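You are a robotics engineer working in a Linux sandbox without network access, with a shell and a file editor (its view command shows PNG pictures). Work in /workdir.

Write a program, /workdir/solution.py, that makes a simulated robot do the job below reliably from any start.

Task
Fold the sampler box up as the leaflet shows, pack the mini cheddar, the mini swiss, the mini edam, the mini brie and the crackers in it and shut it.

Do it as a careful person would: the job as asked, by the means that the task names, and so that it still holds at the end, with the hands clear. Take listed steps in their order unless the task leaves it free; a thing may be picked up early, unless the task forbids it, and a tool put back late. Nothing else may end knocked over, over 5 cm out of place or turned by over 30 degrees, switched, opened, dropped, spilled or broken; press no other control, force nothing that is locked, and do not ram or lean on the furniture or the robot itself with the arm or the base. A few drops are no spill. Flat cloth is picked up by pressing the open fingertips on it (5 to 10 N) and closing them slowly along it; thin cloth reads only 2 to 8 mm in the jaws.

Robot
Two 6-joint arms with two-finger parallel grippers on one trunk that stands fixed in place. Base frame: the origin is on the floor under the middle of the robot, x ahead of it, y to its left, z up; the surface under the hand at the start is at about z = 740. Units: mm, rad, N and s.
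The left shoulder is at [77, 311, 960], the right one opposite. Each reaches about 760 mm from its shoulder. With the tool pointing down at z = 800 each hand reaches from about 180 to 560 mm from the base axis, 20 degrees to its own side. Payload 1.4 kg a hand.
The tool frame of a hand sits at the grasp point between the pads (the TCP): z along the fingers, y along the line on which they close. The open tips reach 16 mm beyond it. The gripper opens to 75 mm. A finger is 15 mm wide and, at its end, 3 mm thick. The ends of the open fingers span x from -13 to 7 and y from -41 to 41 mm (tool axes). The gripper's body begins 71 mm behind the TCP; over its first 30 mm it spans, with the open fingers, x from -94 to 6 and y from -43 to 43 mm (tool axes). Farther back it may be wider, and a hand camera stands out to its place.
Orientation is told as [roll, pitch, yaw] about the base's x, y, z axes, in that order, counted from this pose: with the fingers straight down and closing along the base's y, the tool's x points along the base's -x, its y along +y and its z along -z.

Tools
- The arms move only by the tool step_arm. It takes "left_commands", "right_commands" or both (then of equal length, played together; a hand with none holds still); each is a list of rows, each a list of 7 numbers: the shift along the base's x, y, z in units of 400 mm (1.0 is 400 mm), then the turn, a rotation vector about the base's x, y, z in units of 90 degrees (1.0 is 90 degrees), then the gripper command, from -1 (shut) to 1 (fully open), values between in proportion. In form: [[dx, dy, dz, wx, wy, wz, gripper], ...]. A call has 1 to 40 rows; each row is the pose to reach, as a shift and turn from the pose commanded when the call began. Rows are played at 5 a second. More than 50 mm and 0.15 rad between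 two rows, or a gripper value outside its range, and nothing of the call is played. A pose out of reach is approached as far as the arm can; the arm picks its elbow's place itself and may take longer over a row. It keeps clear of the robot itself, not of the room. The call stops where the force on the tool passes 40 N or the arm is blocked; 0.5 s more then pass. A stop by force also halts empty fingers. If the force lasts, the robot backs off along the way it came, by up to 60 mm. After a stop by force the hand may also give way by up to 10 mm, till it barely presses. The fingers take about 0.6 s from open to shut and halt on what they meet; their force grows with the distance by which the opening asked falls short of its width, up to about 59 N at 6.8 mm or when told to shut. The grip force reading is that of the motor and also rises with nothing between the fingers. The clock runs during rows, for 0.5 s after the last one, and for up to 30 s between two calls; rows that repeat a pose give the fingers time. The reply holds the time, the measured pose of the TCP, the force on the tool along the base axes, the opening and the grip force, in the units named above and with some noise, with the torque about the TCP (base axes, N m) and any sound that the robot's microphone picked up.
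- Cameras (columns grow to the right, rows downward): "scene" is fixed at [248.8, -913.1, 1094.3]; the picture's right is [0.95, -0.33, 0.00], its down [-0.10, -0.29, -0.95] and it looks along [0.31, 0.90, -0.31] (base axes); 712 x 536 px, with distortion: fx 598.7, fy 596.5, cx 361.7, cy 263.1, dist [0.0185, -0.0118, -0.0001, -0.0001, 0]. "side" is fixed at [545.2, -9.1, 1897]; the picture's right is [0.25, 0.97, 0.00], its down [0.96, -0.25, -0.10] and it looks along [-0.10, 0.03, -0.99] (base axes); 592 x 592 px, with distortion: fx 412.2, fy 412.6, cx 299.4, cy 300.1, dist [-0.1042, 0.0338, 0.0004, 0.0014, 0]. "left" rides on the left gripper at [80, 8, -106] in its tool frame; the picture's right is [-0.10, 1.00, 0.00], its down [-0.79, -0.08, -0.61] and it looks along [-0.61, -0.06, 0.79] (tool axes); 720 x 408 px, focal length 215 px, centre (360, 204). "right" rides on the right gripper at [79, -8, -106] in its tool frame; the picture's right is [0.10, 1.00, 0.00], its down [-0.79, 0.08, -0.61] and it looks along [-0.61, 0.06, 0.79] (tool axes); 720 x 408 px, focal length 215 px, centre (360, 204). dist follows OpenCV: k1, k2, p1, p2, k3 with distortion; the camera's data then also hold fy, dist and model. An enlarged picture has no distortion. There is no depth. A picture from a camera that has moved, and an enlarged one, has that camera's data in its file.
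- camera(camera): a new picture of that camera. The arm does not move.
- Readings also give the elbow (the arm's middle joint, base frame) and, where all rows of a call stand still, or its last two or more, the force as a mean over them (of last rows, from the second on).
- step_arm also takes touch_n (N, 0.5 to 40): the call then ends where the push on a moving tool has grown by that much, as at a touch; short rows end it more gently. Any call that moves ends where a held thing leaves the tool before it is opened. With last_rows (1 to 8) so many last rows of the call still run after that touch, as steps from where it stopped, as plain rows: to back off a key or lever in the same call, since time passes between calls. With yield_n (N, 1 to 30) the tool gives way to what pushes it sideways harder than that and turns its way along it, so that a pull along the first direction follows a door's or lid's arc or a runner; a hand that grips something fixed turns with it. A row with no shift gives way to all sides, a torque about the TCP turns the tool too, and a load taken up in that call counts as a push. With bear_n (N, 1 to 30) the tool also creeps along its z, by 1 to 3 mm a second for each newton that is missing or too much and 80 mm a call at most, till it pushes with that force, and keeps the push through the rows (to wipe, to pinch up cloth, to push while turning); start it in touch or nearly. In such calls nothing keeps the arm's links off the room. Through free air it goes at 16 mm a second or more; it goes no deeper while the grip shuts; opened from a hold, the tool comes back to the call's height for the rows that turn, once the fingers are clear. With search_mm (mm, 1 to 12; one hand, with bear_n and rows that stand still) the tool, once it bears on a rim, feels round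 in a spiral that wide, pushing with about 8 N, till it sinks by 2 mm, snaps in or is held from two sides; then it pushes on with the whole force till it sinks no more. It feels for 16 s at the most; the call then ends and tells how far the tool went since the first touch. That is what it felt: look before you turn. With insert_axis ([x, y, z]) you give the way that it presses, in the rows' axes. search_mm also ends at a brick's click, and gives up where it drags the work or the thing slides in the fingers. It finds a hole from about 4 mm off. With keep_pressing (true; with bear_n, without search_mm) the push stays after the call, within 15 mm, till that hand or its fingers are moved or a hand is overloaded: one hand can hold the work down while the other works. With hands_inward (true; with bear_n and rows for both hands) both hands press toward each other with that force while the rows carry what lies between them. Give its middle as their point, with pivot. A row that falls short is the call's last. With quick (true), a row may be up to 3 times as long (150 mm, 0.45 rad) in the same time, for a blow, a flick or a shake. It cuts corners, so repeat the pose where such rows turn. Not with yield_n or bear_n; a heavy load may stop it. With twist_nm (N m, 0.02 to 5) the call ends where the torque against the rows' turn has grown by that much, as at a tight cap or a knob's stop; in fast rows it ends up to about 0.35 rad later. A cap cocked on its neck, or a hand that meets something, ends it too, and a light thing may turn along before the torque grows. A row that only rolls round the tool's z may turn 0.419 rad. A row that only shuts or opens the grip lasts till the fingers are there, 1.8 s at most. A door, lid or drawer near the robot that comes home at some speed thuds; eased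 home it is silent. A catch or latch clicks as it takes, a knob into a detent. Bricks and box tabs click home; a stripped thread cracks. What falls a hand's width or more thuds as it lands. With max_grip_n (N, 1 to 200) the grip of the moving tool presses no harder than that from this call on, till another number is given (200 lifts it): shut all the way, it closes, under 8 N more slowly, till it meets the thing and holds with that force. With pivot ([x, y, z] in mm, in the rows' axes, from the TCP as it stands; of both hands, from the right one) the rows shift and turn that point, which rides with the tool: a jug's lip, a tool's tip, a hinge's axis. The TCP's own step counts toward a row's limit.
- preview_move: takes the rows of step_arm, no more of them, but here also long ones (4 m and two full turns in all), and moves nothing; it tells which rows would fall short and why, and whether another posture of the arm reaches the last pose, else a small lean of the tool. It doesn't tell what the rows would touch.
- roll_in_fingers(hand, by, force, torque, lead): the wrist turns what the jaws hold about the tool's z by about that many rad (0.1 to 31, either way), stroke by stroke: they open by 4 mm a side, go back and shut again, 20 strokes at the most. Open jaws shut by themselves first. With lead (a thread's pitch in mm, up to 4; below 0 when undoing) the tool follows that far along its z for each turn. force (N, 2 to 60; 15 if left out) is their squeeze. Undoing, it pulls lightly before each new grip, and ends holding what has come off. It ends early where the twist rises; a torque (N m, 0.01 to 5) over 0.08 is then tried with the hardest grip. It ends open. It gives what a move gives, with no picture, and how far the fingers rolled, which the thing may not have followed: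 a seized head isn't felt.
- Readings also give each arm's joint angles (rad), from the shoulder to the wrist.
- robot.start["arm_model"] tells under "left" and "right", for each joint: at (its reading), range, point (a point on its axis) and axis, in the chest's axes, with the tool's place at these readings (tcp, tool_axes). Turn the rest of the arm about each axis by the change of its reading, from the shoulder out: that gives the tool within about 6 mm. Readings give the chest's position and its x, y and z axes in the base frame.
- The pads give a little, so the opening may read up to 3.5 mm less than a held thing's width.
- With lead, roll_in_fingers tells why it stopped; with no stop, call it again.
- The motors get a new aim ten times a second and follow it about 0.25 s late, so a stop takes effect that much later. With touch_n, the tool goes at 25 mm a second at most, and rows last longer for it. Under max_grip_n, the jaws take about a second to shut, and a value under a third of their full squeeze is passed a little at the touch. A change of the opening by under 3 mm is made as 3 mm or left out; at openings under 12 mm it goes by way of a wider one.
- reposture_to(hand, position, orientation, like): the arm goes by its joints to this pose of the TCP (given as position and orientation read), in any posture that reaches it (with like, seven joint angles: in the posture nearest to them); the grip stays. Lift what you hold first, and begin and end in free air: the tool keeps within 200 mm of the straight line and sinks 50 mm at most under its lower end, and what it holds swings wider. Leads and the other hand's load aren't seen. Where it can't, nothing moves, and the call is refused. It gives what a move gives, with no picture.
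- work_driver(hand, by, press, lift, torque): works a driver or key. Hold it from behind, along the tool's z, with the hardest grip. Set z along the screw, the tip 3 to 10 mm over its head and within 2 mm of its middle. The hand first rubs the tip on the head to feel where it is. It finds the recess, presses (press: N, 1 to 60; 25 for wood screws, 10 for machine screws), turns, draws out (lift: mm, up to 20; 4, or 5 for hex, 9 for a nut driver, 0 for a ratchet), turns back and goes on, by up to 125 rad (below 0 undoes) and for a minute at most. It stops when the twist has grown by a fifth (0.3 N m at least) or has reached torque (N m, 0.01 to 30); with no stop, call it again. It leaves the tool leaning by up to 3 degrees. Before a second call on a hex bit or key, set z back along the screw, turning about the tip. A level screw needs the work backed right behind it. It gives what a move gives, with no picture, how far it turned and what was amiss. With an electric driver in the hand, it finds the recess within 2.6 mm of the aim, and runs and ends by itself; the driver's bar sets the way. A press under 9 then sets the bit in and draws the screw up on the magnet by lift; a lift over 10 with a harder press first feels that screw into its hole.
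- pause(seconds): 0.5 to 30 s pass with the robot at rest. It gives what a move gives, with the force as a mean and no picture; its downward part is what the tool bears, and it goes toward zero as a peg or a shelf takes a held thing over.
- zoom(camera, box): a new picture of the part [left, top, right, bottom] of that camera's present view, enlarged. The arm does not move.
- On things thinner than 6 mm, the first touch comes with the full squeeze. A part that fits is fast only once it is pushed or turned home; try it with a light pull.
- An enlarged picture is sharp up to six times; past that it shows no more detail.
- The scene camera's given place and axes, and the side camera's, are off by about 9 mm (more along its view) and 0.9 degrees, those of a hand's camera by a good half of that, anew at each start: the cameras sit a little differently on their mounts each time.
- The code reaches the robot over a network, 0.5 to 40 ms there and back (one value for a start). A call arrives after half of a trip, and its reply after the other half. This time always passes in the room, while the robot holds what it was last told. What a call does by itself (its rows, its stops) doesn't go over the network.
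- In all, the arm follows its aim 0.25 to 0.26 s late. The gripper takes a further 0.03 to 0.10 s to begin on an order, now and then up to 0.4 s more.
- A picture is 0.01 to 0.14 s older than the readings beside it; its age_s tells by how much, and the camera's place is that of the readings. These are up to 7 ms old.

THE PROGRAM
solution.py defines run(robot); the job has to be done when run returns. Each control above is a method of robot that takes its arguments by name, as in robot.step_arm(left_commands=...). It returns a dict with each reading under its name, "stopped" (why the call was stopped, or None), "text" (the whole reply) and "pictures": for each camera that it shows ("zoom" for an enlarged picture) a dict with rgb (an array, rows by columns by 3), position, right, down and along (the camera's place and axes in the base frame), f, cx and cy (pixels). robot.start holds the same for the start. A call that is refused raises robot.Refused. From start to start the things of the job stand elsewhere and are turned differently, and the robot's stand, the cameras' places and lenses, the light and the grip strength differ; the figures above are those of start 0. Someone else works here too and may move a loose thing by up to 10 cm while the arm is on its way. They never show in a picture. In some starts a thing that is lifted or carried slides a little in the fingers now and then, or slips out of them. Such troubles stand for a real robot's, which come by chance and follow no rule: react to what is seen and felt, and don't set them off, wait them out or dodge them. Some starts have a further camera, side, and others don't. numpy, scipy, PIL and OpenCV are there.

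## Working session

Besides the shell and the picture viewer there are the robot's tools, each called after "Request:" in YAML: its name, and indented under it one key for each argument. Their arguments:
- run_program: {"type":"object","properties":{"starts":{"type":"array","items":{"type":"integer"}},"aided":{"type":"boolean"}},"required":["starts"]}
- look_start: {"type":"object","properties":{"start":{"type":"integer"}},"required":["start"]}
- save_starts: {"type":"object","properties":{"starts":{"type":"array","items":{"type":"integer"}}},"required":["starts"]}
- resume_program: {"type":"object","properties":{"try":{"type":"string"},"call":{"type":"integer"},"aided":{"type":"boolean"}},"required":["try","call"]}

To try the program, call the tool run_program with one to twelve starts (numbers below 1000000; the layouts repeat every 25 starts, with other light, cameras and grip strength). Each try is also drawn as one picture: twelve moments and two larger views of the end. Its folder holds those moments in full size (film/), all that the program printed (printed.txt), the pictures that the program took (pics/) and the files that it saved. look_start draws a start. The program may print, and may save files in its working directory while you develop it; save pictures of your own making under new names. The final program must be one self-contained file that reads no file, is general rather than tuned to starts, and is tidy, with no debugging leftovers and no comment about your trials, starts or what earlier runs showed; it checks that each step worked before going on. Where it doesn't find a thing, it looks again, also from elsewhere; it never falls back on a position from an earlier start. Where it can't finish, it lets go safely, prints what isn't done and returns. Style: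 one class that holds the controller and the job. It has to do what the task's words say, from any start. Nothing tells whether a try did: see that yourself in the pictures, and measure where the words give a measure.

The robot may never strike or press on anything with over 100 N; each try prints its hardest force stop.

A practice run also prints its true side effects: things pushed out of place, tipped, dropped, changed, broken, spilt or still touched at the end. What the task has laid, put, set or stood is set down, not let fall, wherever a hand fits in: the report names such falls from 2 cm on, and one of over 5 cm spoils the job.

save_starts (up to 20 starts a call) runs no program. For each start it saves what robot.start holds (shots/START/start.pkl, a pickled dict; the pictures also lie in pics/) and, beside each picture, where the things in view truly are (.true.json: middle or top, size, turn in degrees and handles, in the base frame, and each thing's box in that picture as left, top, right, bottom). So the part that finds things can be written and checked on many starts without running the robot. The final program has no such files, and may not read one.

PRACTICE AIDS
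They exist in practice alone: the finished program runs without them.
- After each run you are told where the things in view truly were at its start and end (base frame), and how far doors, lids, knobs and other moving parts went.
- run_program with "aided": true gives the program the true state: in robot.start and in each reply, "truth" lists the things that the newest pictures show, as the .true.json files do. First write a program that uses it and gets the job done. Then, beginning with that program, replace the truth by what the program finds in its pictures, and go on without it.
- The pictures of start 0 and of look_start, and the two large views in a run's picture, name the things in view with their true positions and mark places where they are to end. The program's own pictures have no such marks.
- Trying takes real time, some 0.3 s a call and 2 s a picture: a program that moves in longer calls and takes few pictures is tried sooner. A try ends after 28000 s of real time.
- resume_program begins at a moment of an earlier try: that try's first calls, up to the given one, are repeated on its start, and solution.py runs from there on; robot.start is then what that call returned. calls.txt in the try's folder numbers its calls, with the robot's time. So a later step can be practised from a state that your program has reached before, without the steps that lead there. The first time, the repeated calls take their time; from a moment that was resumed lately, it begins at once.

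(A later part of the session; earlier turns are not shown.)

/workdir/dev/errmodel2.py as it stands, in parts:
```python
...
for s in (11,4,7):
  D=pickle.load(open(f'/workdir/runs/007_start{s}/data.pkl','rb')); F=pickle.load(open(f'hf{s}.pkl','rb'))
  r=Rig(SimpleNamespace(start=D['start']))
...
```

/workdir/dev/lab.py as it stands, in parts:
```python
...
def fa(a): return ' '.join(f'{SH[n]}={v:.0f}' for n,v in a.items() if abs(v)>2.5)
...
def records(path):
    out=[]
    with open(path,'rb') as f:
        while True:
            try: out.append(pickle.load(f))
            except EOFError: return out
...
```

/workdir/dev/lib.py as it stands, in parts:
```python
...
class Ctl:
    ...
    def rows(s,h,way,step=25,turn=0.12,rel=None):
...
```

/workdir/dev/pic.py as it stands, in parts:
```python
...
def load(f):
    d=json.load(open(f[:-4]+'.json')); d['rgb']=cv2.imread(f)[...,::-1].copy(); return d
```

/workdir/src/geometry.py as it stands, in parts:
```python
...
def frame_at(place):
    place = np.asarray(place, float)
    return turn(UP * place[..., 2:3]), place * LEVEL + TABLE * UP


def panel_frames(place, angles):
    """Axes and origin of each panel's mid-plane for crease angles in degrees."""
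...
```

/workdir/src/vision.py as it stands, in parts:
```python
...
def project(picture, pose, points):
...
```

```bash
cd /workdir/runs; for s in 5 11 24; do echo "== $s"; sed -e "s/Setback('//; s/\['attempt', //; s/'attempt', //; s/'advance', //; s/the commanded pose is *//" 090_start$s/log.txt | cut -c1-200; done
```

```text
== 5
survey t=67 (438,52,188) errors [1.2 1.5 1.1 1.2 1.3 0.6 0.9 1.3 1.9 1.3 1.7 1.3 1.2 1.2] table [ 254. -604.  976.  700.]
  bias [ 0.2 -7.3] -0.7
   -> (438,52,188) 
@60 t=67 lift the side+ 3.2 l2.2 alo=-80,fli=-1,pit=0
   -> (442,51,187) off [ 4. -1. -1.] s+=19 
@98 t=100 fold the side+ 3.2 r2.0 alo=40,fli=1,ske=0,lea=28,pit=30 | l2.4 spo=[-55_-70],hea=96,pit=0
   -> (445,50,188) off [ 3. -1.  1.] s+=81 fe+=-20 be+=-20  [settle 4]
@166 t=150 make way to lift the side- 4.8 l2.7 alo=40,fli=-1,pit=0
   -> (400,31,180) 
@200 t=174 lift the side- 2.4 l2.7 alo=-80,fli=1,pit=15
   SETBACK 237 stopped in row 9 (left hand): the force on the tool passed its limit at 40 N (the readings are from a 'lift', 'follow', 'play'] [settle 4] [237 STOP row 9 (left hand): the force on the 
   -> (400,31,180) s-=18 
@246 t=207 fold the side- 2.4 r2.3 alo=80,fli=-1,ske=0,lea=5,pit=30 | l1.4 spo=[55__0],hea=144,pit=-15
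   -> (391,32,180) off [-9.   1.1  0. ] s+=75 s-=81 fe-=-10 be-=-10  [settle 5]
@316 t=258 make way to fold the side+ 4.2 r1.9 alo=40,fli=1,pit=-15
   -> (434,30,180) 
@354 t=286 fold the side+ 2.7 r2.8 alo=40,fli=1,ske=0,lea=28,pit=30 | l3.4 spo=[-20_-70],hea=336,pit=30
   SETBACK 387 the hand is held off its way') ['attempt', 'fold', 'follow']
   -> (433,30,180) s+=81 
@402 t=324 fold the front ear+ 3.2 l1.0 lea=20,pit=15,fli=-1,ske=0 | r1.1 spo=[-50_-60],hea=168,pit=30
   -> (433,29,180) s+=76 fe+=87  [settle 4]
@468 t=374 make way to fold the back ear- 4.6 l2.2 alo=40,fli=-1,pit=0
   -> (401,20,179) be+=-16 
@502 t=398 fold the front ear- 3.0 l1.2 lea=0,pit=0,fli=-1,ske=-15 | r1.9 spo=[__50_-115],hea=144,pit=30
   SETBACK 529 the hand is held off its way') ['attempt', 'fold_ear', 'follow'] [settle 11]
   -> (399,17,180) off [-2. -3.  1.] s-=68 fe-=-8 
@546 t=439 fold the side- 2.3 l2.5 alo=0,fli=1,ske=0,lea=5,pit=30 | r1.1 spo=[55_70],hea=24,pit=-15
   -> (394,16,180) off [-5.  -0.9  0. ] s-=82 fe-=-36 be-=-36  [settle 8]
@628 t=493 fold the front ear- 3.0 l0.9 lea=0,pit=0,fli=-1,ske=0 | r2.4 spo=[_50_-60],hea=192,pit=30
   SETBACK 653 the hand is held off its way') 'fold_ear', 'begin', 'approach', 'approach'] [settle 38]
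   -> (394,16,180) fe-=-29 
@668 t=531 fold the front ear- 2.6 l1.0 lea=0,pit=30,fli=1,ske=0 | r1.4 spo=[__50_-115],hea=72,pit=30
   -> (394,16,180) s-=88 fe-=86  [settle 5]
@736 t=584 fold the back ear- 2.6 r0.8 lea=0,pit=-15,fli=1,ske=0 | l2.0 spo=[_50_115],hea=0,pit=30
   -> (393,17,180) be-=87 
@808 t=639 make way to fold the back ear+ 4.4 l1.7 alo=40,fli=-1,pit=0
   -> (449,19,179) off [ 2.8 -1.4 -0.7] 
@842 t=663 fold the back ear+ 2.9 r1.4 lea=20,pit=0,fli=1,ske=0 | l4.3 spo=[__0_-20],hea=336,pit=30
   -> (449,19,179) s+=64 be+=97  [settle 3] [905 STOP row 5 (right hand): the held thing left the tool; now the meas]
@920 t=717 move the cheddar 4.3 l4.3 pla=[360_328___2],gri=[-1__0] | l2.4 pla=[535_455___2],gri=[-1__0]
   -> (449,19,179) cheddar off 4 
@963 t=746 make way to lift the inner wall 3.8 l1.6 alo=-40,fli=-1,pit=-15
   SETBACK 982 the hand is held off its way') 'shift', 'begin', 'approach', 'approach'] [settle 16]
   -> (447,19,180) 
@991 t=764 make way to lift the inner wall 3.7 l1.5 alo=-40,fli=-1,pit=-15
   -> (423,110,179) off [-9.  -0.1 -0.7] fe-=74 
@1031 t=792 lift the inner wall 4.3 l2.7 alo=22,fli=1,pit=15
   -> (424,107,179) off [ 1. -3.  0.] inner=9  [settle 4]
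@1075 t=823 lift the inner wall 3.9 l2.7 alo=22,fli=1,pit=15
   -> (423,104,179) off [-1. -3.  0.] inner=16 
@1113 t=850 raise the front wall 4.3 l2.9 alo=15,fli=1,lea=35,pit=0 | r3.2 spo=[25_40],hea=144,pit=30
   -> (423,103,179) front=38 top=4 s-=82 fe-=86 
@1161 t=890 crease the wall's top 4.1 l3.0 alo=15,fli=1,pit=15
   -> (414,92,177) off [ -9.1 -10.9  -2. ] front=28 top=51 inner=9 
@1211 t=919 roll the front wall 4.1 l1.9 alo=0,fli=1,lea=45,pit=0 | r1.7 spo=[_0_60],hea=48,pit=0
   SETBACK 1264 the hand is held off its way') ['attempt', 'roll', 'follow']
   -> (414,92,177) front=54 inner=14 s+=78 s-=80 
@1279 t=968 roll the front wall 3.7 l2.4 alo=0,fli=1,lea=45,pit=0 | r3.7 spo=[-25__60],hea=192,pit=30
   SETBACK 1330 the hand is held off its way') ['attempt', 'roll', 'follow']
   -> (415,92,177) inner=21 s+=82 s-=84 
@1345 t=1013 roll the front wall 3.7 l2.0 alo=-25,fli=1,lea=45,pit=0 | r2.0 spo=[_0_60],hea=144,pit=30
   SETBACK 1422 the hand is held off its way') ['attempt', 'roll', 'follow'] [1404 STOP row 2 (left hand): the held thing left the tool; now the measu] [1412 STOP row 2 (left hand): the held thing lef
   -> (413,90,177) top=55 inner=34 s-=90  [1426 STOP row 2 (left hand): the held thing left the tool; now the measu]
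@1441 t=1077 roll the front wall 3.4 l2.6 alo=0,fli=1,lea=40,pit=0 | r2.0 spo=[_0_60],hea=120,pit=30
   -> (414,89,177) front=90 top=80 inner=99 s+=89 fe+=90 fe-=90  [1498 STOP row 2 (left hand): the held thing left the tool; now the measu] [1514 heard: click, click]
@1527 t=1137 lift the wing- 2.8 r2.6 alo=289,fli=1,pit=0
   -> (417,87,178) off [ 3. -2.  1.] 
@1587 t=1191 lift the wing- 2.4 r2.8 alo=289,fli=1,pit=0
   -> (415,88,176) w-=13  [settle 6]
@1631 t=1227 lift the wing- 2.3 r2.6 alo=266,fli=-1,pit=0
   -> (415,91,177) off [0. 3. 1.] w-=24 
@1675 t=1262 fold the wing- 2.8 r1.0 alo=243,fli=1,ske=0,lea=5,pit=0 | l1.5 spo=[_55_216],hea=288,pit=-15
   SETBACK 1726 the hand is held off its way') ['attempt', 'fold', 'follow'] [settle 10]
   -> (416,90,176) w-=78 
@1741 t=1315 fold the wing- 2.3 r1.0 alo=266,fli=1,ske=0,lea=5,pit=0 | l1.4 spo=[_55_216],hea=288,pit=-15
   -> (416,90,176) w-=98  [settle 4]
@1825 t=1374 lift the wing+ 1.5 r1.4 alo=220,fli=1,pit=0
   -> (412,93,177) off [-4.  3.  1.] w+=13 
@1875 t=1413 lift the wing+ 1.3 r1.2 alo=243,fli=1,pit=0
   SETBACK 1898 stopped in row 5 (right hand): the arm was blocked (hand on something outside); 'lift', 'follow', 'play'] [1898 STOP row 5 (right hand): the arm was blocked (hand on something outside)
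   -> (410,92,177) 
@1907 t=1434 lift the wing+ 1.2 r1.1 alo=243,fli=1,pit=0
   -> (411,93,178) w+=26 
@1943 t=1463 fold the wing+ 1.9 r1.0 alo=266,fli=-1,ske=15,lea=28,pit=0 | l2.5 spo=[-20_181],hea=336,pit=30
   -> (411,94,178) w+=89 
@2001 t=1510 lift the flap 4.2 r3.8 alo=32,fli=-1,pit=0
   -> (411,96,178) flap=19 
@2043 t=1540 fold the flap 4.2 r3.8 alo=-32,fli=-1,ske=0,lea=28,pit=0 | l4.9 spo=[__0_196],hea=0,pit=30
   -> (411,97,178) flap=56 
@2093 t=1580 raise the lid 4.7 r3.1 fli=1,pit=0,alo=270 | l3.5 spo=[50__0],hea=96,pit=0
   -> (410,97,178) back=13 
@2147 t=1621 fold the back wall 4.2 r2.0 alo=0,fli=-1,ske=0,lea=45,pit=0 | l2.3 spo=[__0_-50],hea=0,pit=30
   -> (410,97,178) 
@2207 t=1665 fold the back wall 3.7 r2.1 alo=30,fli=-1,ske=0,lea=45,pit=0 | l2.3 spo=[__0_-50],hea=0,pit=30
   -> (410,97,178) 
@2265 t=1707 fold the back wall 3.8 r2.1 alo=0,fli=-1,ske=0,lea=45,pit=0 | l2.3 spo=[__0_-50],hea=0,pit=30
   -> (410,97,178) 
@2325 t=1751 fold the back wall 3.3 r2.1 alo=30,fli=-1,ske=0,lea=45,pit=0 | l1.1 spo=[__0_-70],hea=96,pit=15
   SETBACK 2336 stopped in row 10 (left hand): the force on the tool passed its limit at 41 N (the readings are from  'swing', 'begin', 'follow', 'play'] [2336 STOP row 10 (left hand): the force on th
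   -> (408,98,178) top=84 inner=96 
@2345 t=1764 make way to fold the back wall 4.6 l4.4 alo=0,fli=1,pit=0
   -> (423,111,179) 
@2377 t=1784 fold the back wall 3.7 r2.1 alo=30,fli=-1,ske=0,lea=45,pit=0 | l2.5 spo=[__0_-50],hea=0,pit=30
END Stuck('fold the back wall')
end t=1784 calls=2382 cpu=47
== 11
survey t=68 (416,7,193) errors [1.4 2.2 1.7 1.2 1.6 1.2 0.6 1.3 1.5 0.8 0.6 1.4 1.8 1.3] table [ 254. -692.  976.  588.]
  bias [-2.3  0.7] 0.72
   -> (416,7,193) 
@60 t=68 lift the side+ 3.4 r1.4 alo=80,fli=-1,pit=0
   SETBACK 85 stopped in row 5 (right hand): the arm was blocked (hand on something outside); 'lift', 'follow', 'play'] [85 STOP row 5 (right hand): the arm was blocked (hand on something outside); th
   -> (425,11,195) off [8.9 4.1 2. ] 
@94 t=93 lift the side+ 3.1 l2.3 alo=40,fli=-1,pit=15
   -> (424,12,195) s+=19 
@138 t=131 fold the side+ 3.6 r1.6 alo=40,fli=-1,ske=0,lea=28,pit=-15 | l2.4 spo=[-55_-35],hea=96,pit=0
   -> (427,11,196) off [ 3. -1.  1.] s+=85 fe+=-25 be+=-23 
@212 t=182 make way to lift the side- 4.8 l2.9 alo=40,fli=-1,pit=0
   -> (399,29,180)  [settle 4]
@248 t=206 lift the side- 2.4 l3.1 alo=-80,fli=1,pit=15
   -> (391,29,181) off [-8.  -0.1  1. ] s-=14 
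@290 t=239 fold the side- 2.4 r1.6 alo=80,fli=-1,ske=0,lea=5,pit=30 | l1.4 spo=[55__0],hea=144,pit=-15
   SETBACK 315 the hand is held off its way') 'fold', 'begin', 'approach', 'approach'] [settle 26]
   -> (388,30,182) off [-3.  1.  1.] s-=7 
@330 t=273 lift the side- 2.0 l3.3 alo=-40,fli=1,pit=15
   -> (384,29,182) off [-4.  -1.1  0. ] s-=20  [settle 3]
@374 t=310 fold the side- 2.0 r2.7 alo=80,fli=-1,ske=0,lea=5,pit=30 | l1.5 spo=[55__0],hea=144,pit=-15
   SETBACK 401 the hand is held off its way') 'fold', 'begin', 'approach', 'approach'] [settle 34]
   -> (381,30,183) off [-3.  1.  1.] s-=8 
@416 t=345 make way to lift the side- 4.2 r2.0 alo=40,fli=1,pit=0
   -> (407,30,180) off [-6.6 -0.4 -0.3]  [settle 9]
@454 t=371 lift the side- 1.7 l2.7 alo=-80,fli=1,pit=15
   -> (403,29,181) off [-4.  -1.1  1. ] s-=13  [settle 4]
@498 t=406 lift the side- 1.0 l1.1 alo=-80,fli=-1,pit=0
   -> (396,29,183) off [-7.   0.9  2. ] s-=16  [settle 4]
@544 t=440 fold the side- 1.9 l1.9 alo=-40,fli=1,ske=0,lea=5,pit=30 | r4.3 spo=[20_70],hea=168,pit=30
   -> (394,30,183) s-=85 fe-=-17 be-=-17 
@620 t=491 fold the front ear- 3.7 l1.7 lea=10,pit=-15,fli=-1,ske=0 | r1.5 spo=[__50_-115],hea=144,pit=30
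   -> (393,28,183) s+=79 s-=81 fe-=88 
@686 t=542 fold the back ear- 2.3 r1.0 lea=-10,pit=-15,fli=1,ske=15 | l1.0 spo=[_50_115],hea=96,pit=30
   SETBACK 696 the arm has no room for its move') 'fold_ear', 'begin', 'follow', 'play'] [696 left hand would fall short: row 9 (row 9: the arm would meet the robot's body; short by 35.0 mm and 0.105 
   -> (393,28,183)  [699 left hand would fall short: row 2 (row 2: the arm would meet the robot's body; short by 26.0 mm and 0.087 rad; another posture of the arm reaches the last pose)]
@702 t=554 fold the back ear- 1.7 r1.0 lea=-10,pit=-15,fli=1,ske=15 | l1.4 spo=[_50_115],hea=120,pit=30
   -> (391,16,184) off [ -2.8 -12.    1. ] be-=87 
@784 t=612 make way to fold the back ear+ 4.7 l2.3 alo=40,fli=-1,pit=0
   -> (432,22,180) 
@822 t=638 fold the back ear+ 2.7 r1.0 lea=10,pit=30,fli=1,ske=0 | l1.1 spo=[-50__20],hea=24,pit=30
   SETBACK 855 the hand is held off its way') ['attempt', 'fold_ear', 'follow'] [settle 13]
   -> (431,22,180) 
@870 t=674 fold the front ear+ 2.6 l0.9 lea=10,pit=15,fli=-1,ske=0 | r1.3 spo=[-50_-20],hea=168,pit=30
   -> (431,22,181) fe+=88 
@938 t=724 fold the back ear+ 2.2 r1.0 lea=10,pit=0,fli=-1,ske=15 | l1.1 spo=[-50__20],hea=24,pit=30
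   -> (431,22,180) s+=85 be+=89 
@1016 t=774 move the brie 4.6 l4.5 pla=[378_341___3],gri=[-1__0] | l4.8 pla=[412_414___2],gri=[-1__0]
   -> (431,22,180) brie off 4 
@1062 t=802 make way to lift the inner wall 4.8 l4.4 alo=40,fli=-1,pit=0
   -> (430,111,181) 
@1102 t=826 lift the inner wall 2.1 l0.7 alo=0,fli=1,pit=30
   -> (427,105,182) off [-2.9 -6.   1. ] inner=9 
@1144 t=856 make way to lift the inner wall 4.4 l4.2 alo=0,fli=-1,pit=-15
   -> (431,110,180) 
@1176 t=876 lift the inner wall 2.7 l0.9 alo=0,fli=1,pit=30
   -> (427,105,181) off [-3.9 -5.   1. ] inner=16 
@1220 t=905 raise the front wall 4.3 l2.7 alo=-15,fli=1,lea=35,pit=0 | r3.3 spo=[-25__40],hea=192,pit=30
   -> (427,104,181) front=36 top=4 
@1270 t=945 crease the wall's top 3.7 l1.7 alo=15,fli=1,pit=15
   -> (427,95,181) off [-0.9 -9.   0. ] front=26 top=52 inner=10 
@1320 t=973 roll the front wall 4.1 l2.6 alo=0,fli=1,lea=45,pit=0 | r1.7 spo=[_0_60],hea=48,pit=0
   SETBACK 1375 the hand is held off its way') ['attempt', 'roll', 'follow']
   -> (426,94,181) front=50 inner=25 be+=76 s-=86 
@1390 t=1020 roll the front wall 3.6 l4.0 alo=50,fli=1,lea=45,pit=0 | r1.7 spo=[25_60],hea=120,pit=30
   -> (426,94,181) front=90 top=76 inner=103 s+=88 s-=88 
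@1460 t=1069 press the tabs home 4.8 l4.4 alo=0,fli=-1,ske=0
   -> (426,94,181) top=81 inner=98  [1481 heard: click, click]
@1486 t=1085 lift the wing+ 2.6 r2.1 alo=243,fli=1,pit=0
   SETBACK 1509 the hand is held off its way') 'lift', 'begin', 'approach', 'approach'] [settle 15]
   -> (426,94,181) 
@1518 t=1103 lift the wing- 2.2 r2.5 alo=220,fli=1,pit=-15
   -> (426,95,179) w-=16  [settle 6]
@1562 t=1138 fold the wing- 2.4 r1.0 alo=266,fli=1,ske=0,lea=5,pit=0 | l1.0 spo=[_55_216],hea=24,pit=30
   -> (426,95,179) w-=95  [settle 4]
@1626 t=1188 lift the wing+ 2.1 r1.9 alo=243,fli=1,pit=0
   SETBACK 1651 stopped in row 5 (right hand): the arm was blocked (hand on something outside); 'lift', 'follow', 'play'] [settle 10] [1651 STOP row 5 (right hand): the arm was blocked (hand on someth
   -> (426,95,179) 
@1660 t=1208 lift the wing+ 2.0 r1.8 alo=266,fli=1,pit=0
   -> (427,96,179) w+=19 
@1702 t=1239 fold the wing+ 2.2 r0.9 alo=312,fli=1,ske=0,lea=28,pit=30 | l2.7 spo=[-20_216],hea=48,pit=30
   -> (426,96,180) w+=88 
@1758 t=1283 lift the flap 4.3 r4.1 alo=32,fli=-1,pit=0
   -> (426,97,180) flap=21 
@1802 t=1313 fold the flap 4.3 r3.6 alo=-32,fli=-1,ske=0,lea=28,pit=0 | l4.9 spo=[__0_196],hea=24,pit=30
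   -> (426,98,180) flap=58  [settle 8]
@1866 t=1358 raise the lid 4.7 r3.0 fli=1,pit=0,alo=270 | l4.2 spo=[50__0],hea=96,pit=0
   -> (426,98,180) lid=8  [1899 STOP row 4 (right hand): the held thing left the tool; now the meas]
@1922 t=1399 raise the lid 4.5 r2.0 fli=1,pit=0,alo=300 | l3.7 spo=[0_0],hea=24,pit=0
   -> (426,97,180) lid=16 flap=46 be+=86 
@1978 t=1441 fold the flap 3.5 r3.0 alo=65,fli=-1,ske=0,lea=28,pit=15 | l2.1 spo=[_35_196],hea=336,pit=30
   -> (431,104,177) off [ 5.9  7.1 -3. ] back=10 lid=4 
@2042 t=1483 fold the back wall 4.1 r2.2 alo=0,fli=-1,ske=0,lea=45,pit=0 | l2.0 spo=[__0_-50],hea=0,pit=30
   -> (431,104,177) lid=11 
@2100 t=1525 fold the back wall 3.3 r2.5 alo=0,fli=-1,ske=0,lea=55,pit=0 | l2.0 spo=[__0_-50],hea=0,pit=30
   SETBACK 2125 the hand is held off its way') 'swing', 'begin', 'approach', 'approach'] [settle 14]
   -> (430,119,178) off [-1.2 15.   1. ] flap=50 
@2140 t=1552 fold the back wall 3.2 r2.6 alo=0,fli=-1,ske=0,lea=55,pit=0 | l2.2 spo=[__0_-50],hea=0,pit=30
   -> (430,119,178) lid=25 flap=58 be+=89  [settle 9]
@2204 t=1597 fold the back wall -inf 
   SETBACK 2209 no way to fold the back wall') ['work', 'work', 'attempt']
   -> (430,119,178) 
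@2209 t=1597 fold the back wall -inf 
END Stuck('fold the back wall')
end t=1597 calls=2214 cpu=52
== 24
survey t=64 (374,-16,198) errors [1.8 1.2 1.1 1.5 1.7 0.8 1.1 1.1 1.1 2.  0.8 0.9 0.8 1. ] table [ 218. -744.  936.  520.]
  bias [ 9.5 -1. ] -0.0
   -> (374,-16,198) 
@60 t=64 lift the side- 3.2 l2.3 alo=-80,fli=1,pit=0
   -> (371,-18,199) off [-3. -2.  1.] s-=18 
@104 t=101 fold the side- 3.2 l2.1 alo=-80,fli=1,ske=0,lea=28,pit=30 | r2.2 spo=[20_35],hea=48,pit=0
   -> (371,-18,199) s-=90 fe-=-38 be-=-40 
@180 t=152 move the edam 4.5 l4.8 pla=[370_284___3],gri=[-1__0] | l4.7 pla=[412_414__-1],gri=[-1__0]
   SETBACK 219 stopped in row 4 (left hand): the held thing left the tool; now the measured on 'carry', 'follow', 'play'] [203 STOP row 4 (left hand): the held thing left the tool; the commanded pose 
   -> (371,-18,199) 
@228 t=181 move the edam 4.5 l5.0 pla=[373_283___2],gri=[-1__0] | l4.7 pla=[412_414__-1],gri=[-1__0]
   -> (371,-18,199) 
@267 t=212 move the brie 3.6 l2.0 pla=[574_153___2],gri=[__1_-15] | l1.8 pla=[535_455___2],gri=[__1_-15]
   -> (371,-18,199) brie off 4 
@313 t=247 make way to lift the side+ 4.5 r2.7 alo=40,fli=-1,pit=30
   -> (435,28,180) off [ 2.5 -2.  -0. ] 
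@345 t=271 lift the side+ 2.9 l1.4 alo=-80,fli=-1,pit=0
   -> (438,27,180) off [ 3. -1.  0.] s+=21 
@389 t=304 fold the side+ 3.0 r1.3 alo=40,fli=1,ske=0,lea=28,pit=30 | l1.3 spo=[-20_-70],hea=96,pit=0
   -> (439,27,180) s+=88 fe+=-36 be+=-36 
@465 t=354 fold the front ear+ 3.0 l1.0 lea=20,pit=15,fli=-1,ske=0 | r4.9 spo=[__0_-20],hea=192,pit=30
   -> (439,26,180) s+=82 fe+=89 
@531 t=401 fold the back ear+ 2.3 r0.9 lea=20,pit=15,fli=1,ske=0 | l4.4 spo=[_0_20],hea=336,pit=30
   -> (439,26,180) s+=75 be+=86 
@595 t=446 make way to fold the front ear- 4.6 r2.1 alo=40,fli=1,pit=0
   -> (398,25,181) off [-2.5  5.   1. ] 
@633 t=470 fold the front ear- 2.7 l0.9 lea=0,pit=-15,fli=-1,ske=0 | r1.7 spo=[__50_-115],hea=144,pit=30
   -> (398,26,181) s-=86 fe-=87 
@703 t=524 fold the back ear- 3.0 r1.0 lea=0,pit=30,fli=-1,ske=0 | l1.1 spo=[_50_115],hea=96,pit=30
   -> (398,26,181) be-=87  [settle 6]
@777 t=576 make way to lift the inner wall 4.5 l2.0 alo=40,fli=-1,pit=0
   -> (433,111,180)  [settle 4]
@815 t=599 lift the inner wall 3.8 l1.5 alo=22,fli=1,pit=15
   -> (432,111,180) top=3 inner=9 
@851 t=626 lift the inner wall 3.5 l1.4 alo=22,fli=1,pit=15
   -> (433,106,180) off [ 1. -5.  0.] inner=17 
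@891 t=655 raise the front wall 4.3 l3.0 alo=15,fli=1,lea=35,pit=0 | r2.2 spo=[25_40],hea=48,pit=0
   -> (432,106,180) front=36 top=7 
@945 t=696 crease the wall's top 4.1 l2.6 alo=15,fli=1,pit=15
   -> (426,94,179) off [ -6. -12.  -1.] front=27 top=54 inner=9 
@997 t=726 roll the front wall 4.0 l2.7 alo=25,fli=1,lea=45,pit=0 | r2.5 spo=[25_60],hea=168,pit=30
   SETBACK 1052 the hand is held off its way') ['attempt', 'roll', 'follow']
   -> (426,93,179) front=52 inner=21 s+=89 
@1067 t=773 roll the front wall 3.9 l2.8 alo=0,fli=1,lea=45,pit=0 | r2.3 spo=[_0_60],hea=96,pit=30
   -> (426,90,179) off [-0. -3.  0.] front=90 top=77 inner=102 s-=90 fe-=90  [1124 STOP row 1 (left hand): the held thing left the tool; now the measu] [1130 STOP row 1 (left hand): the held thing lef
@1157 t=834 press the tabs home 4.8 l2.6 alo=0,fli=1,ske=0
   -> (426,90,179) top=81 inner=98  [1176 heard: click, click]
@1181 t=850 lift the wing- 2.8 r2.7 alo=289,fli=1,pit=0
   -> (427,90,178) w-=12 
@1225 t=885 lift the wing- 2.5 r2.3 alo=289,fli=-1,pit=0
   -> (425,90,177) w-=22  [settle 5]
@1269 t=918 fold the wing- 2.8 r1.0 alo=243,fli=1,ske=0,lea=5,pit=0 | l1.6 spo=[_55_216],hea=288,pit=-15
   -> (425,90,177) w-=95 
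@1329 t=967 lift the wing+ 1.8 r1.8 alo=220,fli=1,pit=0
   -> (426,92,178) w+=21 
@1371 t=998 fold the wing+ 1.8 r1.0 alo=312,fli=-1,ske=0,lea=15,pit=0 | l4.5 spo=[-20_181],hea=24,pit=30
   -> (426,91,178) w+=88 
@1431 t=1044 lift the flap 4.3 r4.1 alo=32,fli=-1,pit=0
   -> (427,96,178) off [1. 5. 0.] flap=14  [settle 3]
@1475 t=1074 lift the flap 4.1 r4.1 alo=32,fli=-1,pit=0
   -> (428,98,178) flap=28 
@1515 t=1103 fold the flap 4.3 r3.9 alo=-32,fli=-1,ske=0,lea=28,pit=0 | l3.3 spo=[__0_196],hea=24,pit=30
   -> (428,98,178) flap=55 
@1565 t=1142 raise the lid 4.7 r3.1 fli=1,pit=0,alo=270 | l4.2 spo=[50__0],hea=96,pit=0
   -> (428,98,178) back=16 
@1611 t=1178 fold the back wall 4.1 r2.0 alo=0,fli=-1,ske=0,lea=45,pit=0 | l2.2 spo=[__0_-50],hea=0,pit=30
   -> (428,98,178) 
@1673 t=1222 fold the back wall 3.8 r2.0 alo=30,fli=-1,ske=0,lea=45,pit=0 | l1.2 spo=[__0_-70],hea=96,pit=0
   SETBACK 1684 stopped in row 9 (left hand): the force on the tool passed its limit at 42 N (the readings are from a 'swing', 'begin', 'follow', 'play'] [1684 STOP row 9 (left hand): the force on the
   -> (428,99,178) 
@1693 t=1234 fold the back wall 3.5 r2.0 alo=-30,fli=-1,ske=0,lea=55,pit=0 | l2.3 spo=[__0_-50],hea=0,pit=30
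   -> (429,103,179) off [1. 4. 1.] 
@1755 t=1278 fold the back wall 3.8 r2.0 alo=30,fli=-1,ske=0,lea=45,pit=0 | l2.4 spo=[__0_-50],hea=0,pit=30
   -> (429,103,179) 
@1811 t=1319 fold the back wall 4.0 r2.0 alo=-30,fli=-1,ske=0,lea=45,pit=0 | l2.4 spo=[__0_-50],hea=0,pit=30
END Stuck('fold the back wall')
end t=1319 calls=1816 cpu=39
```

```bash
cd /workdir
cat dev/vision.py | sed -n 1,164p | grep -n "def " ; ls runs/090_start24/pics | head -5; ls runs/090_start24/pics | wc -l; ls runs/090_start24/pics | tail -12; python - <<'EOF'
import sys; sys.path.insert(0,'/workdir/dev')
from lab import *
R=records('/workdir/runs/090_start24/obs.pkl'); print(len(R))
for r in R[:3]: print(r['kind'],[(s['n'],s['cam'],s['zoom'],{k:(v if np.ndim(v)==0 else '..') for k,v in s['meta'].items() if k in('f','cx','cy','path','file')}) for s in r['shots']])
print(R[0]['shots'][0]['meta'].keys())
EOF
cat runs/090_start24/calls.txt | sed -n 58,70p | cut -c1-150
```

```text
8:def ramp(value, low, high):
12:def study(picture, pose, distance):
32:def probe(view, image, points):
39:def panel_marks(name, step=7.0):
57:def box_frames(states):
68:def box_score(views, states, names, blur, stride=1, shadowed=True):
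72:    def placed(part, columns, moved=True):
100:def subtree(name):
104:def fit_box(views, state, loose=()):
108:    def scan(index, offsets, names, blur, pull=0.0, **options):
133:def locate_furniture(views, place, cell=4.0):
154:def item_evidence(view, name):
000_left.json
000_left.png
000_right.json
000_right.png
000_scene.json
622
949_zoom.json
949_zoom.png
987_side.json
987_side.png
996_zoom.json
996_zoom.png
997_zoom.json
997_zoom.png
998_zoom.json
998_zoom.png
999_zoom.json
999_zoom.png
69
observe [(61, 'scene', True, {'f': 1610.2, 'cx': 176.4, 'cy': 100.8}), (62, 'right', True, {'f': 366.6, 'cx': 148.1, 'cy': 347.2}), (63, 'left', True, {'f': 500.3, 'cx': 836.1, 'cy': 473.8}), (64, 'side', True, {'f': 1385.7, 'cx': 302.2, 'cy': 267.1}), (65, 'side', False, {'f': 702.2, 'cx': 299.4, 'cy': 300.1})]
confirm [(68, 'scene', True, {'f': 1610.2, 'cx': 176.4, 'cy': 100.8}), (69, 'side', True, {'f': 1385.7, 'cx': 302.2, 'cy': 267.1})]
observe [(105, 'scene', True, {'f': 1625.5, 'cx': 171.3, 'cy': 99.2}), (106, 'right', True, {'f': 363.2, 'cx': 143.3, 'cy': 344.0}), (107, 'left', True, {'f': 468.5, 'cx': 717.8, 'cy': 443.7}), (108, 'side', True, {'f': 1385.7, 'cx': 302.2, 'cy': 267.1}), (109, 'side', False, {'f': 702.2, 'cx': 299.4, 'cy': 300.1})]
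dict_keys(['position', 'right', 'down', 'along', 'f', 'cx', 'cy', 'age_s'])
58 64.9 s zoom
59 65.0 s camera
60 65.0 s camera
61 65.2 s zoom
62 65.2 s zoom
63 65.3 s zoom
64 65.3 s zoom
65 65.3 s camera
66 68.3 s preview_move
67 72.8 s step_arm
68 72.8 s zoom
69 72.9 s zoom
70 72.9 s preview_move
```

```bash
cd /workdir; ls runs/090_start24/pics | sed 's/_.*//' | sort -n | uniq | tr '\n' ' ' | cut -c1-400; echo; cat runs/090_start24/pics/999_zoom.json; echo; sed -n 39,132p dev/vision.py; sed -n 150,164p dev/vision.py
```

```text
000 005 006 007 008 009 012 016 020 024 027 031 034 040 044 048 051 055 058 062 065 066 068 069 070 071 072 073 074 075 079 080 117 121 122 123 124 125 129 130 194 204 205 206 207 208 211 212 245 246 251 255 256 257 258 259 262 263 293 296 297 298 299 300 304 305 342 345 346 347 348 349 353 354 375 379 380 381 382 383 386 387 421 425 426 427 428 429 432 433 494 503 504 505 506 507 511 512 562 572 

{"position": [-17.8, 106.2, 2189.8], "right": [-0.4367, -0.8996, 0.0], "down": [-0.8565, 0.4158, -0.3059], "along": [0.2752, -0.1336, -0.9521], "f": 1267.9, "cx": 390.3, "cy": 276.8, "age_s": 0.086}
def panel_marks(name, step=7.0):
    """Points on a panel's rims with the rims' directions, and points that fill it."""
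    outline, rims = PANELS[name].outline, []
    for a, b in zip(outline, np.roll(outline, -1, 0)):
        along, count = unit(b - a), int(np.linalg.norm(b - a) / step + 0.5)
        for i in range(count):
            p = a + (b - a) * (i + 0.5) / count
            beyond = (float(p[0] + 0.6 * along[1]), float(p[1] - 0.6 * along[0]))
            creased = any(cv2.pointPolygonTest(other.outline, beyond, False) > 0 for other in PANELS.values())
            rims += [[*p, z * CARD / 2, *along, 0] for z in ((-1,) if creased else (-1, 1))]
    low, high = outline.min(0), outline.max(0)
    grid = product(*(np.linspace(a + 2.5, b - 2.5, int((b - a) ** 0.5 / 1.5) + 1) for a, b in zip(low, high)))
    return np.array(rims), np.array([[x, y, 0] for x, y in grid if cv2.pointPolygonTest(outline, (float(x), float(y)), True) > 2])


MARKS = {name: panel_marks(name) for name in NAMES}


def box_frames(states):
    """Axes (k, 14, 3, 3) and origins of the panels for states (k, 16) of x, y, yaw and crease angles, in mm and degrees."""
    axes = {"base": turn(rad(states[:, 2:3]) * UP)}
    origins = {"base": np.c_[states[:, :2], np.full(len(states), TABLE + CARD / 2)]}
    for name, angles in zip(CREASES, rad(states[:, 3:]).T):
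        panel = PANELS[name]
        axes[name] = axes[panel.parent] @ turn(angles[:, None] * panel.axis)
        origins[name] = origins[panel.parent] + (axes[panel.parent] - axes[name]) @ panel.point
    return (np.stack([frames[name] for name in NAMES], 1).astype(np.float32) for frames in (axes, origins))


def box_score(views, states, names, blur, stride=1, shadowed=True):
    """How well the rims of the named panels meet edges and their faces keep off the table's colour, for each state."""
    axes, origins = box_frames(states)

    def placed(part, columns, moved=True):
        return np.concatenate([MARKS[name][part][::stride, columns].astype(np.float32) @ axes[:, NAMES.index(name)].transpose(0, 2, 1)
                               + moved * origins[:, NAMES.index(name), None] for name in names], 1)

    rims, directions, faces = placed(0, slice(3)), placed(0, slice(3, 6), False), placed(1, slice(3))
    local = (rims[:, None] - origins[:, :, None]) @ axes if shadowed else None
    score = np.zeros(len(states))
    for view in views:
        uv = project(view.picture, view.pose, rims)
        weight = in_view(view.picture, view.pose, rims, uv=uv)
        if shadowed:
            eye = (view.pose[1].astype(np.float32) - origins[:, :, None]) @ axes
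            share = local[..., 2] / (local[..., 2] - eye[..., 2] + 1e-6)
            hit = (share > 6e-4) & (share < 1)
            for i in (0, 1):
                spot = local[..., i] + share * (eye[..., i] - local[..., i])
                hit &= (spot > BOUNDS[:, 0, i, None]) & (spot < BOUNDS[:, 1, i, None])
            weight &= ~hit.any(1)
        along = project(view.picture, view.pose, rims + directions) - uv
        length = np.linalg.norm(along, axis=-1) + 1e-6
        (tx, ty), (xx, xy, yy, known) = np.moveaxis(along, -1, 0) / length, np.moveaxis(sample(view.edges[blur], uv), -1, 0)
        across = ty * ty * xx - 2 * tx * ty * xy + tx * tx * yy
        foreshortened = length * np.linalg.norm(rims - view.pose[1], axis=-1) / view.picture["f"]
        score += (weight * np.minimum(foreshortened, 1) * (1.3 * across - 0.3 * (xx + yy) - 0.15 * known)).sum(1)
        score -= 0.7 * probe(view, view.table, faces).sum(1)
    return score * stride


def subtree(name):
    return [name] + [n for child in CREASES if PANELS[child].parent == name for n in subtree(child)]


def fit_box(views, state, loose=()):
    """The box's state near a guess; the loose creases may have any angle."""
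    state = np.array(state, float)

    def scan(index, offsets, names, blur, pull=0.0, **options):
        states = state + offsets[:, None] * (np.arange(len(state)) == index)
        score = box_score(views, states, names, blur, **options) - pull * np.abs(offsets)
        state[index] += peaks(score[None], score[None], offsets)[0][0]

    firm = [name for name in NAMES if not any(name in subtree(other) for other in loose)]
    for step in (12.0, 12.0, 12.0, 12.0, 4.0):
        moves = np.array(list(product(np.arange(-3, 4) * step, np.arange(-3, 4) * step, np.arange(-2, 3) * step / 3)))
        states = state + np.pad(moves, ((0, 0), (0, len(CREASES))))
        state = states[(box_score(views, states, firm, 3.0, 3, False) - 0.03 * np.abs(moves).sum(1)).argmax()]
    for name in [name for name in CREASES if name not in firm and name != "top"]:
        index, lever = 3 + CREASES.index(name), np.ptp(PANELS[name].outline @ np.cross(UP, PANELS[name].axis)[:2])
        low, high = (-70, 150) if "ear" in name else (-6, 125)
        scan(index, np.arange(low, high, 150 / lever) - state[index], [name], 3.0, 0.01)
    for blur, reach in ((3.0, 4.0), (0.8, 2.0), (0.8, 1.0)):
        offsets = np.linspace(-reach, reach, 5)
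        for index, lever in enumerate((1, 1, 3)):
            scan(index, offsets / lever, NAMES, blur, stride=3)
        for index, name in enumerate(CREASES, 3):
            if name != "top":
                scan(index, np.linspace(-1.5, 1.5, 7) * reach / {"back": 4, "lid": 3}.get(name, 1), subtree(name), blur, 0.02,
                     stride=3 if name in ("back", "lid") else 1)
    return state


    rows, columns = (np.flatnonzero(counts > 0.25 * counts.max()) for counts in (top.sum(1), green.sum(0)))
    return np.array([[xs[rows[0]] - cell / 2, ys[columns[0]]], [xs[rows[-1]], ys[columns[-1]]]]), best[1] if best[0] > 0.5 else None


def item_evidence(view, name):
    """For each pixel, how much it speaks for an item: its own colours do, the table's and the card's against."""
    warm, sallow = view.warm, view.sallow
    own = {"cheddar": ramp(warm, 0.085, 0.11) * ramp(sallow, 0.1, 0.13),
           "swiss": ramp(warm, -0.03, 0) * ramp(warm, 0.11, 0.08) * ramp(sallow - 0.5 * warm, 0.085, 0.115),
           "edam": ramp(warm, 0.1, 0.15) * ramp(sallow, 0.06, 0.03),
           "brie": view.pale + ramp(sallow, -0.01, -0.03) * ramp(view.total, 280, 340),
           "crackers": ramp(sallow, -0.05, -0.08) * ramp(warm, -0.03, -0.06)}
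    mine = np.minimum(own.pop(name), 1)
    lit = np.maximum(ramp(view.total, 150, 230), ramp(np.hypot(warm, sallow), 0.06, 0.1))
    return mine + (1 - mine) * (0.4 * lit * (1 - view.table) * (1 - 0.8 * view.card) - view.table), mine
```

```bash
cd /workdir/dev; cat > data.py <<'EOF'
"""Recorded observations with their pictures."""
from lab import *
import json,functools
@functools.lru_cache(None)
def dataset(run):
    d=glob.glob(f'/workdir/runs/{run}*')[0] if '/' not in run else run
    fs=sorted(glob.glob(d+'/pics/*.json'),key=lambda f:int(os.path.basename(f).split('_')[0])); fs=[f for f in fs if 'true' not in f and not os.path.basename(f).startswith('000')]
    metas=[json.load(open(f)) for f in fs]; R=records(d+'/obs.pkl'); j=0
    for r in R:
        for s in r['shots']:
            m=s['meta']
            k=next((k for k in range(j,len(fs)) if all(np.allclose(metas[k][q],m[q],atol=.06) for q in('f','cx','cy','position')) and abs(metas[k].get('age_s',0)-m.get('age_s',0))<.0011),None)
            s['file']=None if k is None else fs[k][:-4]+'png'
            if k is not None: j=k+1
    return R
def pic(s): return {**s['meta'],'rgb':cv2.imread(s['file'])[...,::-1].copy()}
def sheet(ims,cols,w,path='m.png'):
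    ims=[cv2.resize(i,(w,int(w*i.shape[0]/i.shape[1])),interpolation=cv2.INTER_AREA) for i in ims]; rows=[]
    for a in range(0,len(ims),cols):
        row=ims[a:a+cols]; h=max(i.shape[0] for i in row); row=[np.pad(i,((0,h-i.shape[0]),(0,0),(0,0))) for i in row]+[np.zeros((h,w,3),np.uint8)]*(cols-len(row)); rows.append(np.hstack(row))
    cv2.imwrite('/workdir/dev/'+path,np.vstack(rows)[...,::-1])
def wire(s,place,angles,colour=(255,0,255),im=None,items={}):
    p=pic(s); im=p['rgb'] if im is None else im
    for n,(R,t) in panel_frames(place,angles).items():
        o=PANELS[n].outline; uv=project(p,s['pose'],t+np.c_[o,0*o[:,0]]@R.T)-.5
        cv2.polylines(im,[np.round(uv*16).astype(np.int32)],True,colour,1,cv2.LINE_AA,4)
    for n,pl in items.items():
        R,t=frame_at(pl); o=ITEMS[n].outline; uv=project(p,s['pose'],t+np.c_[o,0*o[:,0]+22]@R.T)-.5
        cv2.polylines(im,[np.round(uv*16).astype(np.int32)],True,colour,1,cv2.LINE_AA,4)
    return im
EOF
python - <<'EOF'
from data import *
for s in (0,1,5,11,16,17,24):
    R=dataset(f'090_start{s}'.replace(f'start{s}',f'start{s}')) if s!=1 else dataset('/workdir/runs/090_start1')
    print(s,len(R),sum(x['file'] is None for r in R for x in r['shots']))
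R=[r for r in dataset('/workdir/runs/090_start1') if r['kind']=='observe']
r=R[-1]; print(r['shots'][0]['n'],fa(r['seen']))
sheet([pic(s)['rgb'] for s in r['shots'][:4]],2,700)
EOF
```

```text
0 27 0
1 25 0
5 89 0
11 88 0
16 17 0
17 11 0
24 69 0
605 s+=87 fe+=-24 be+=-26
```

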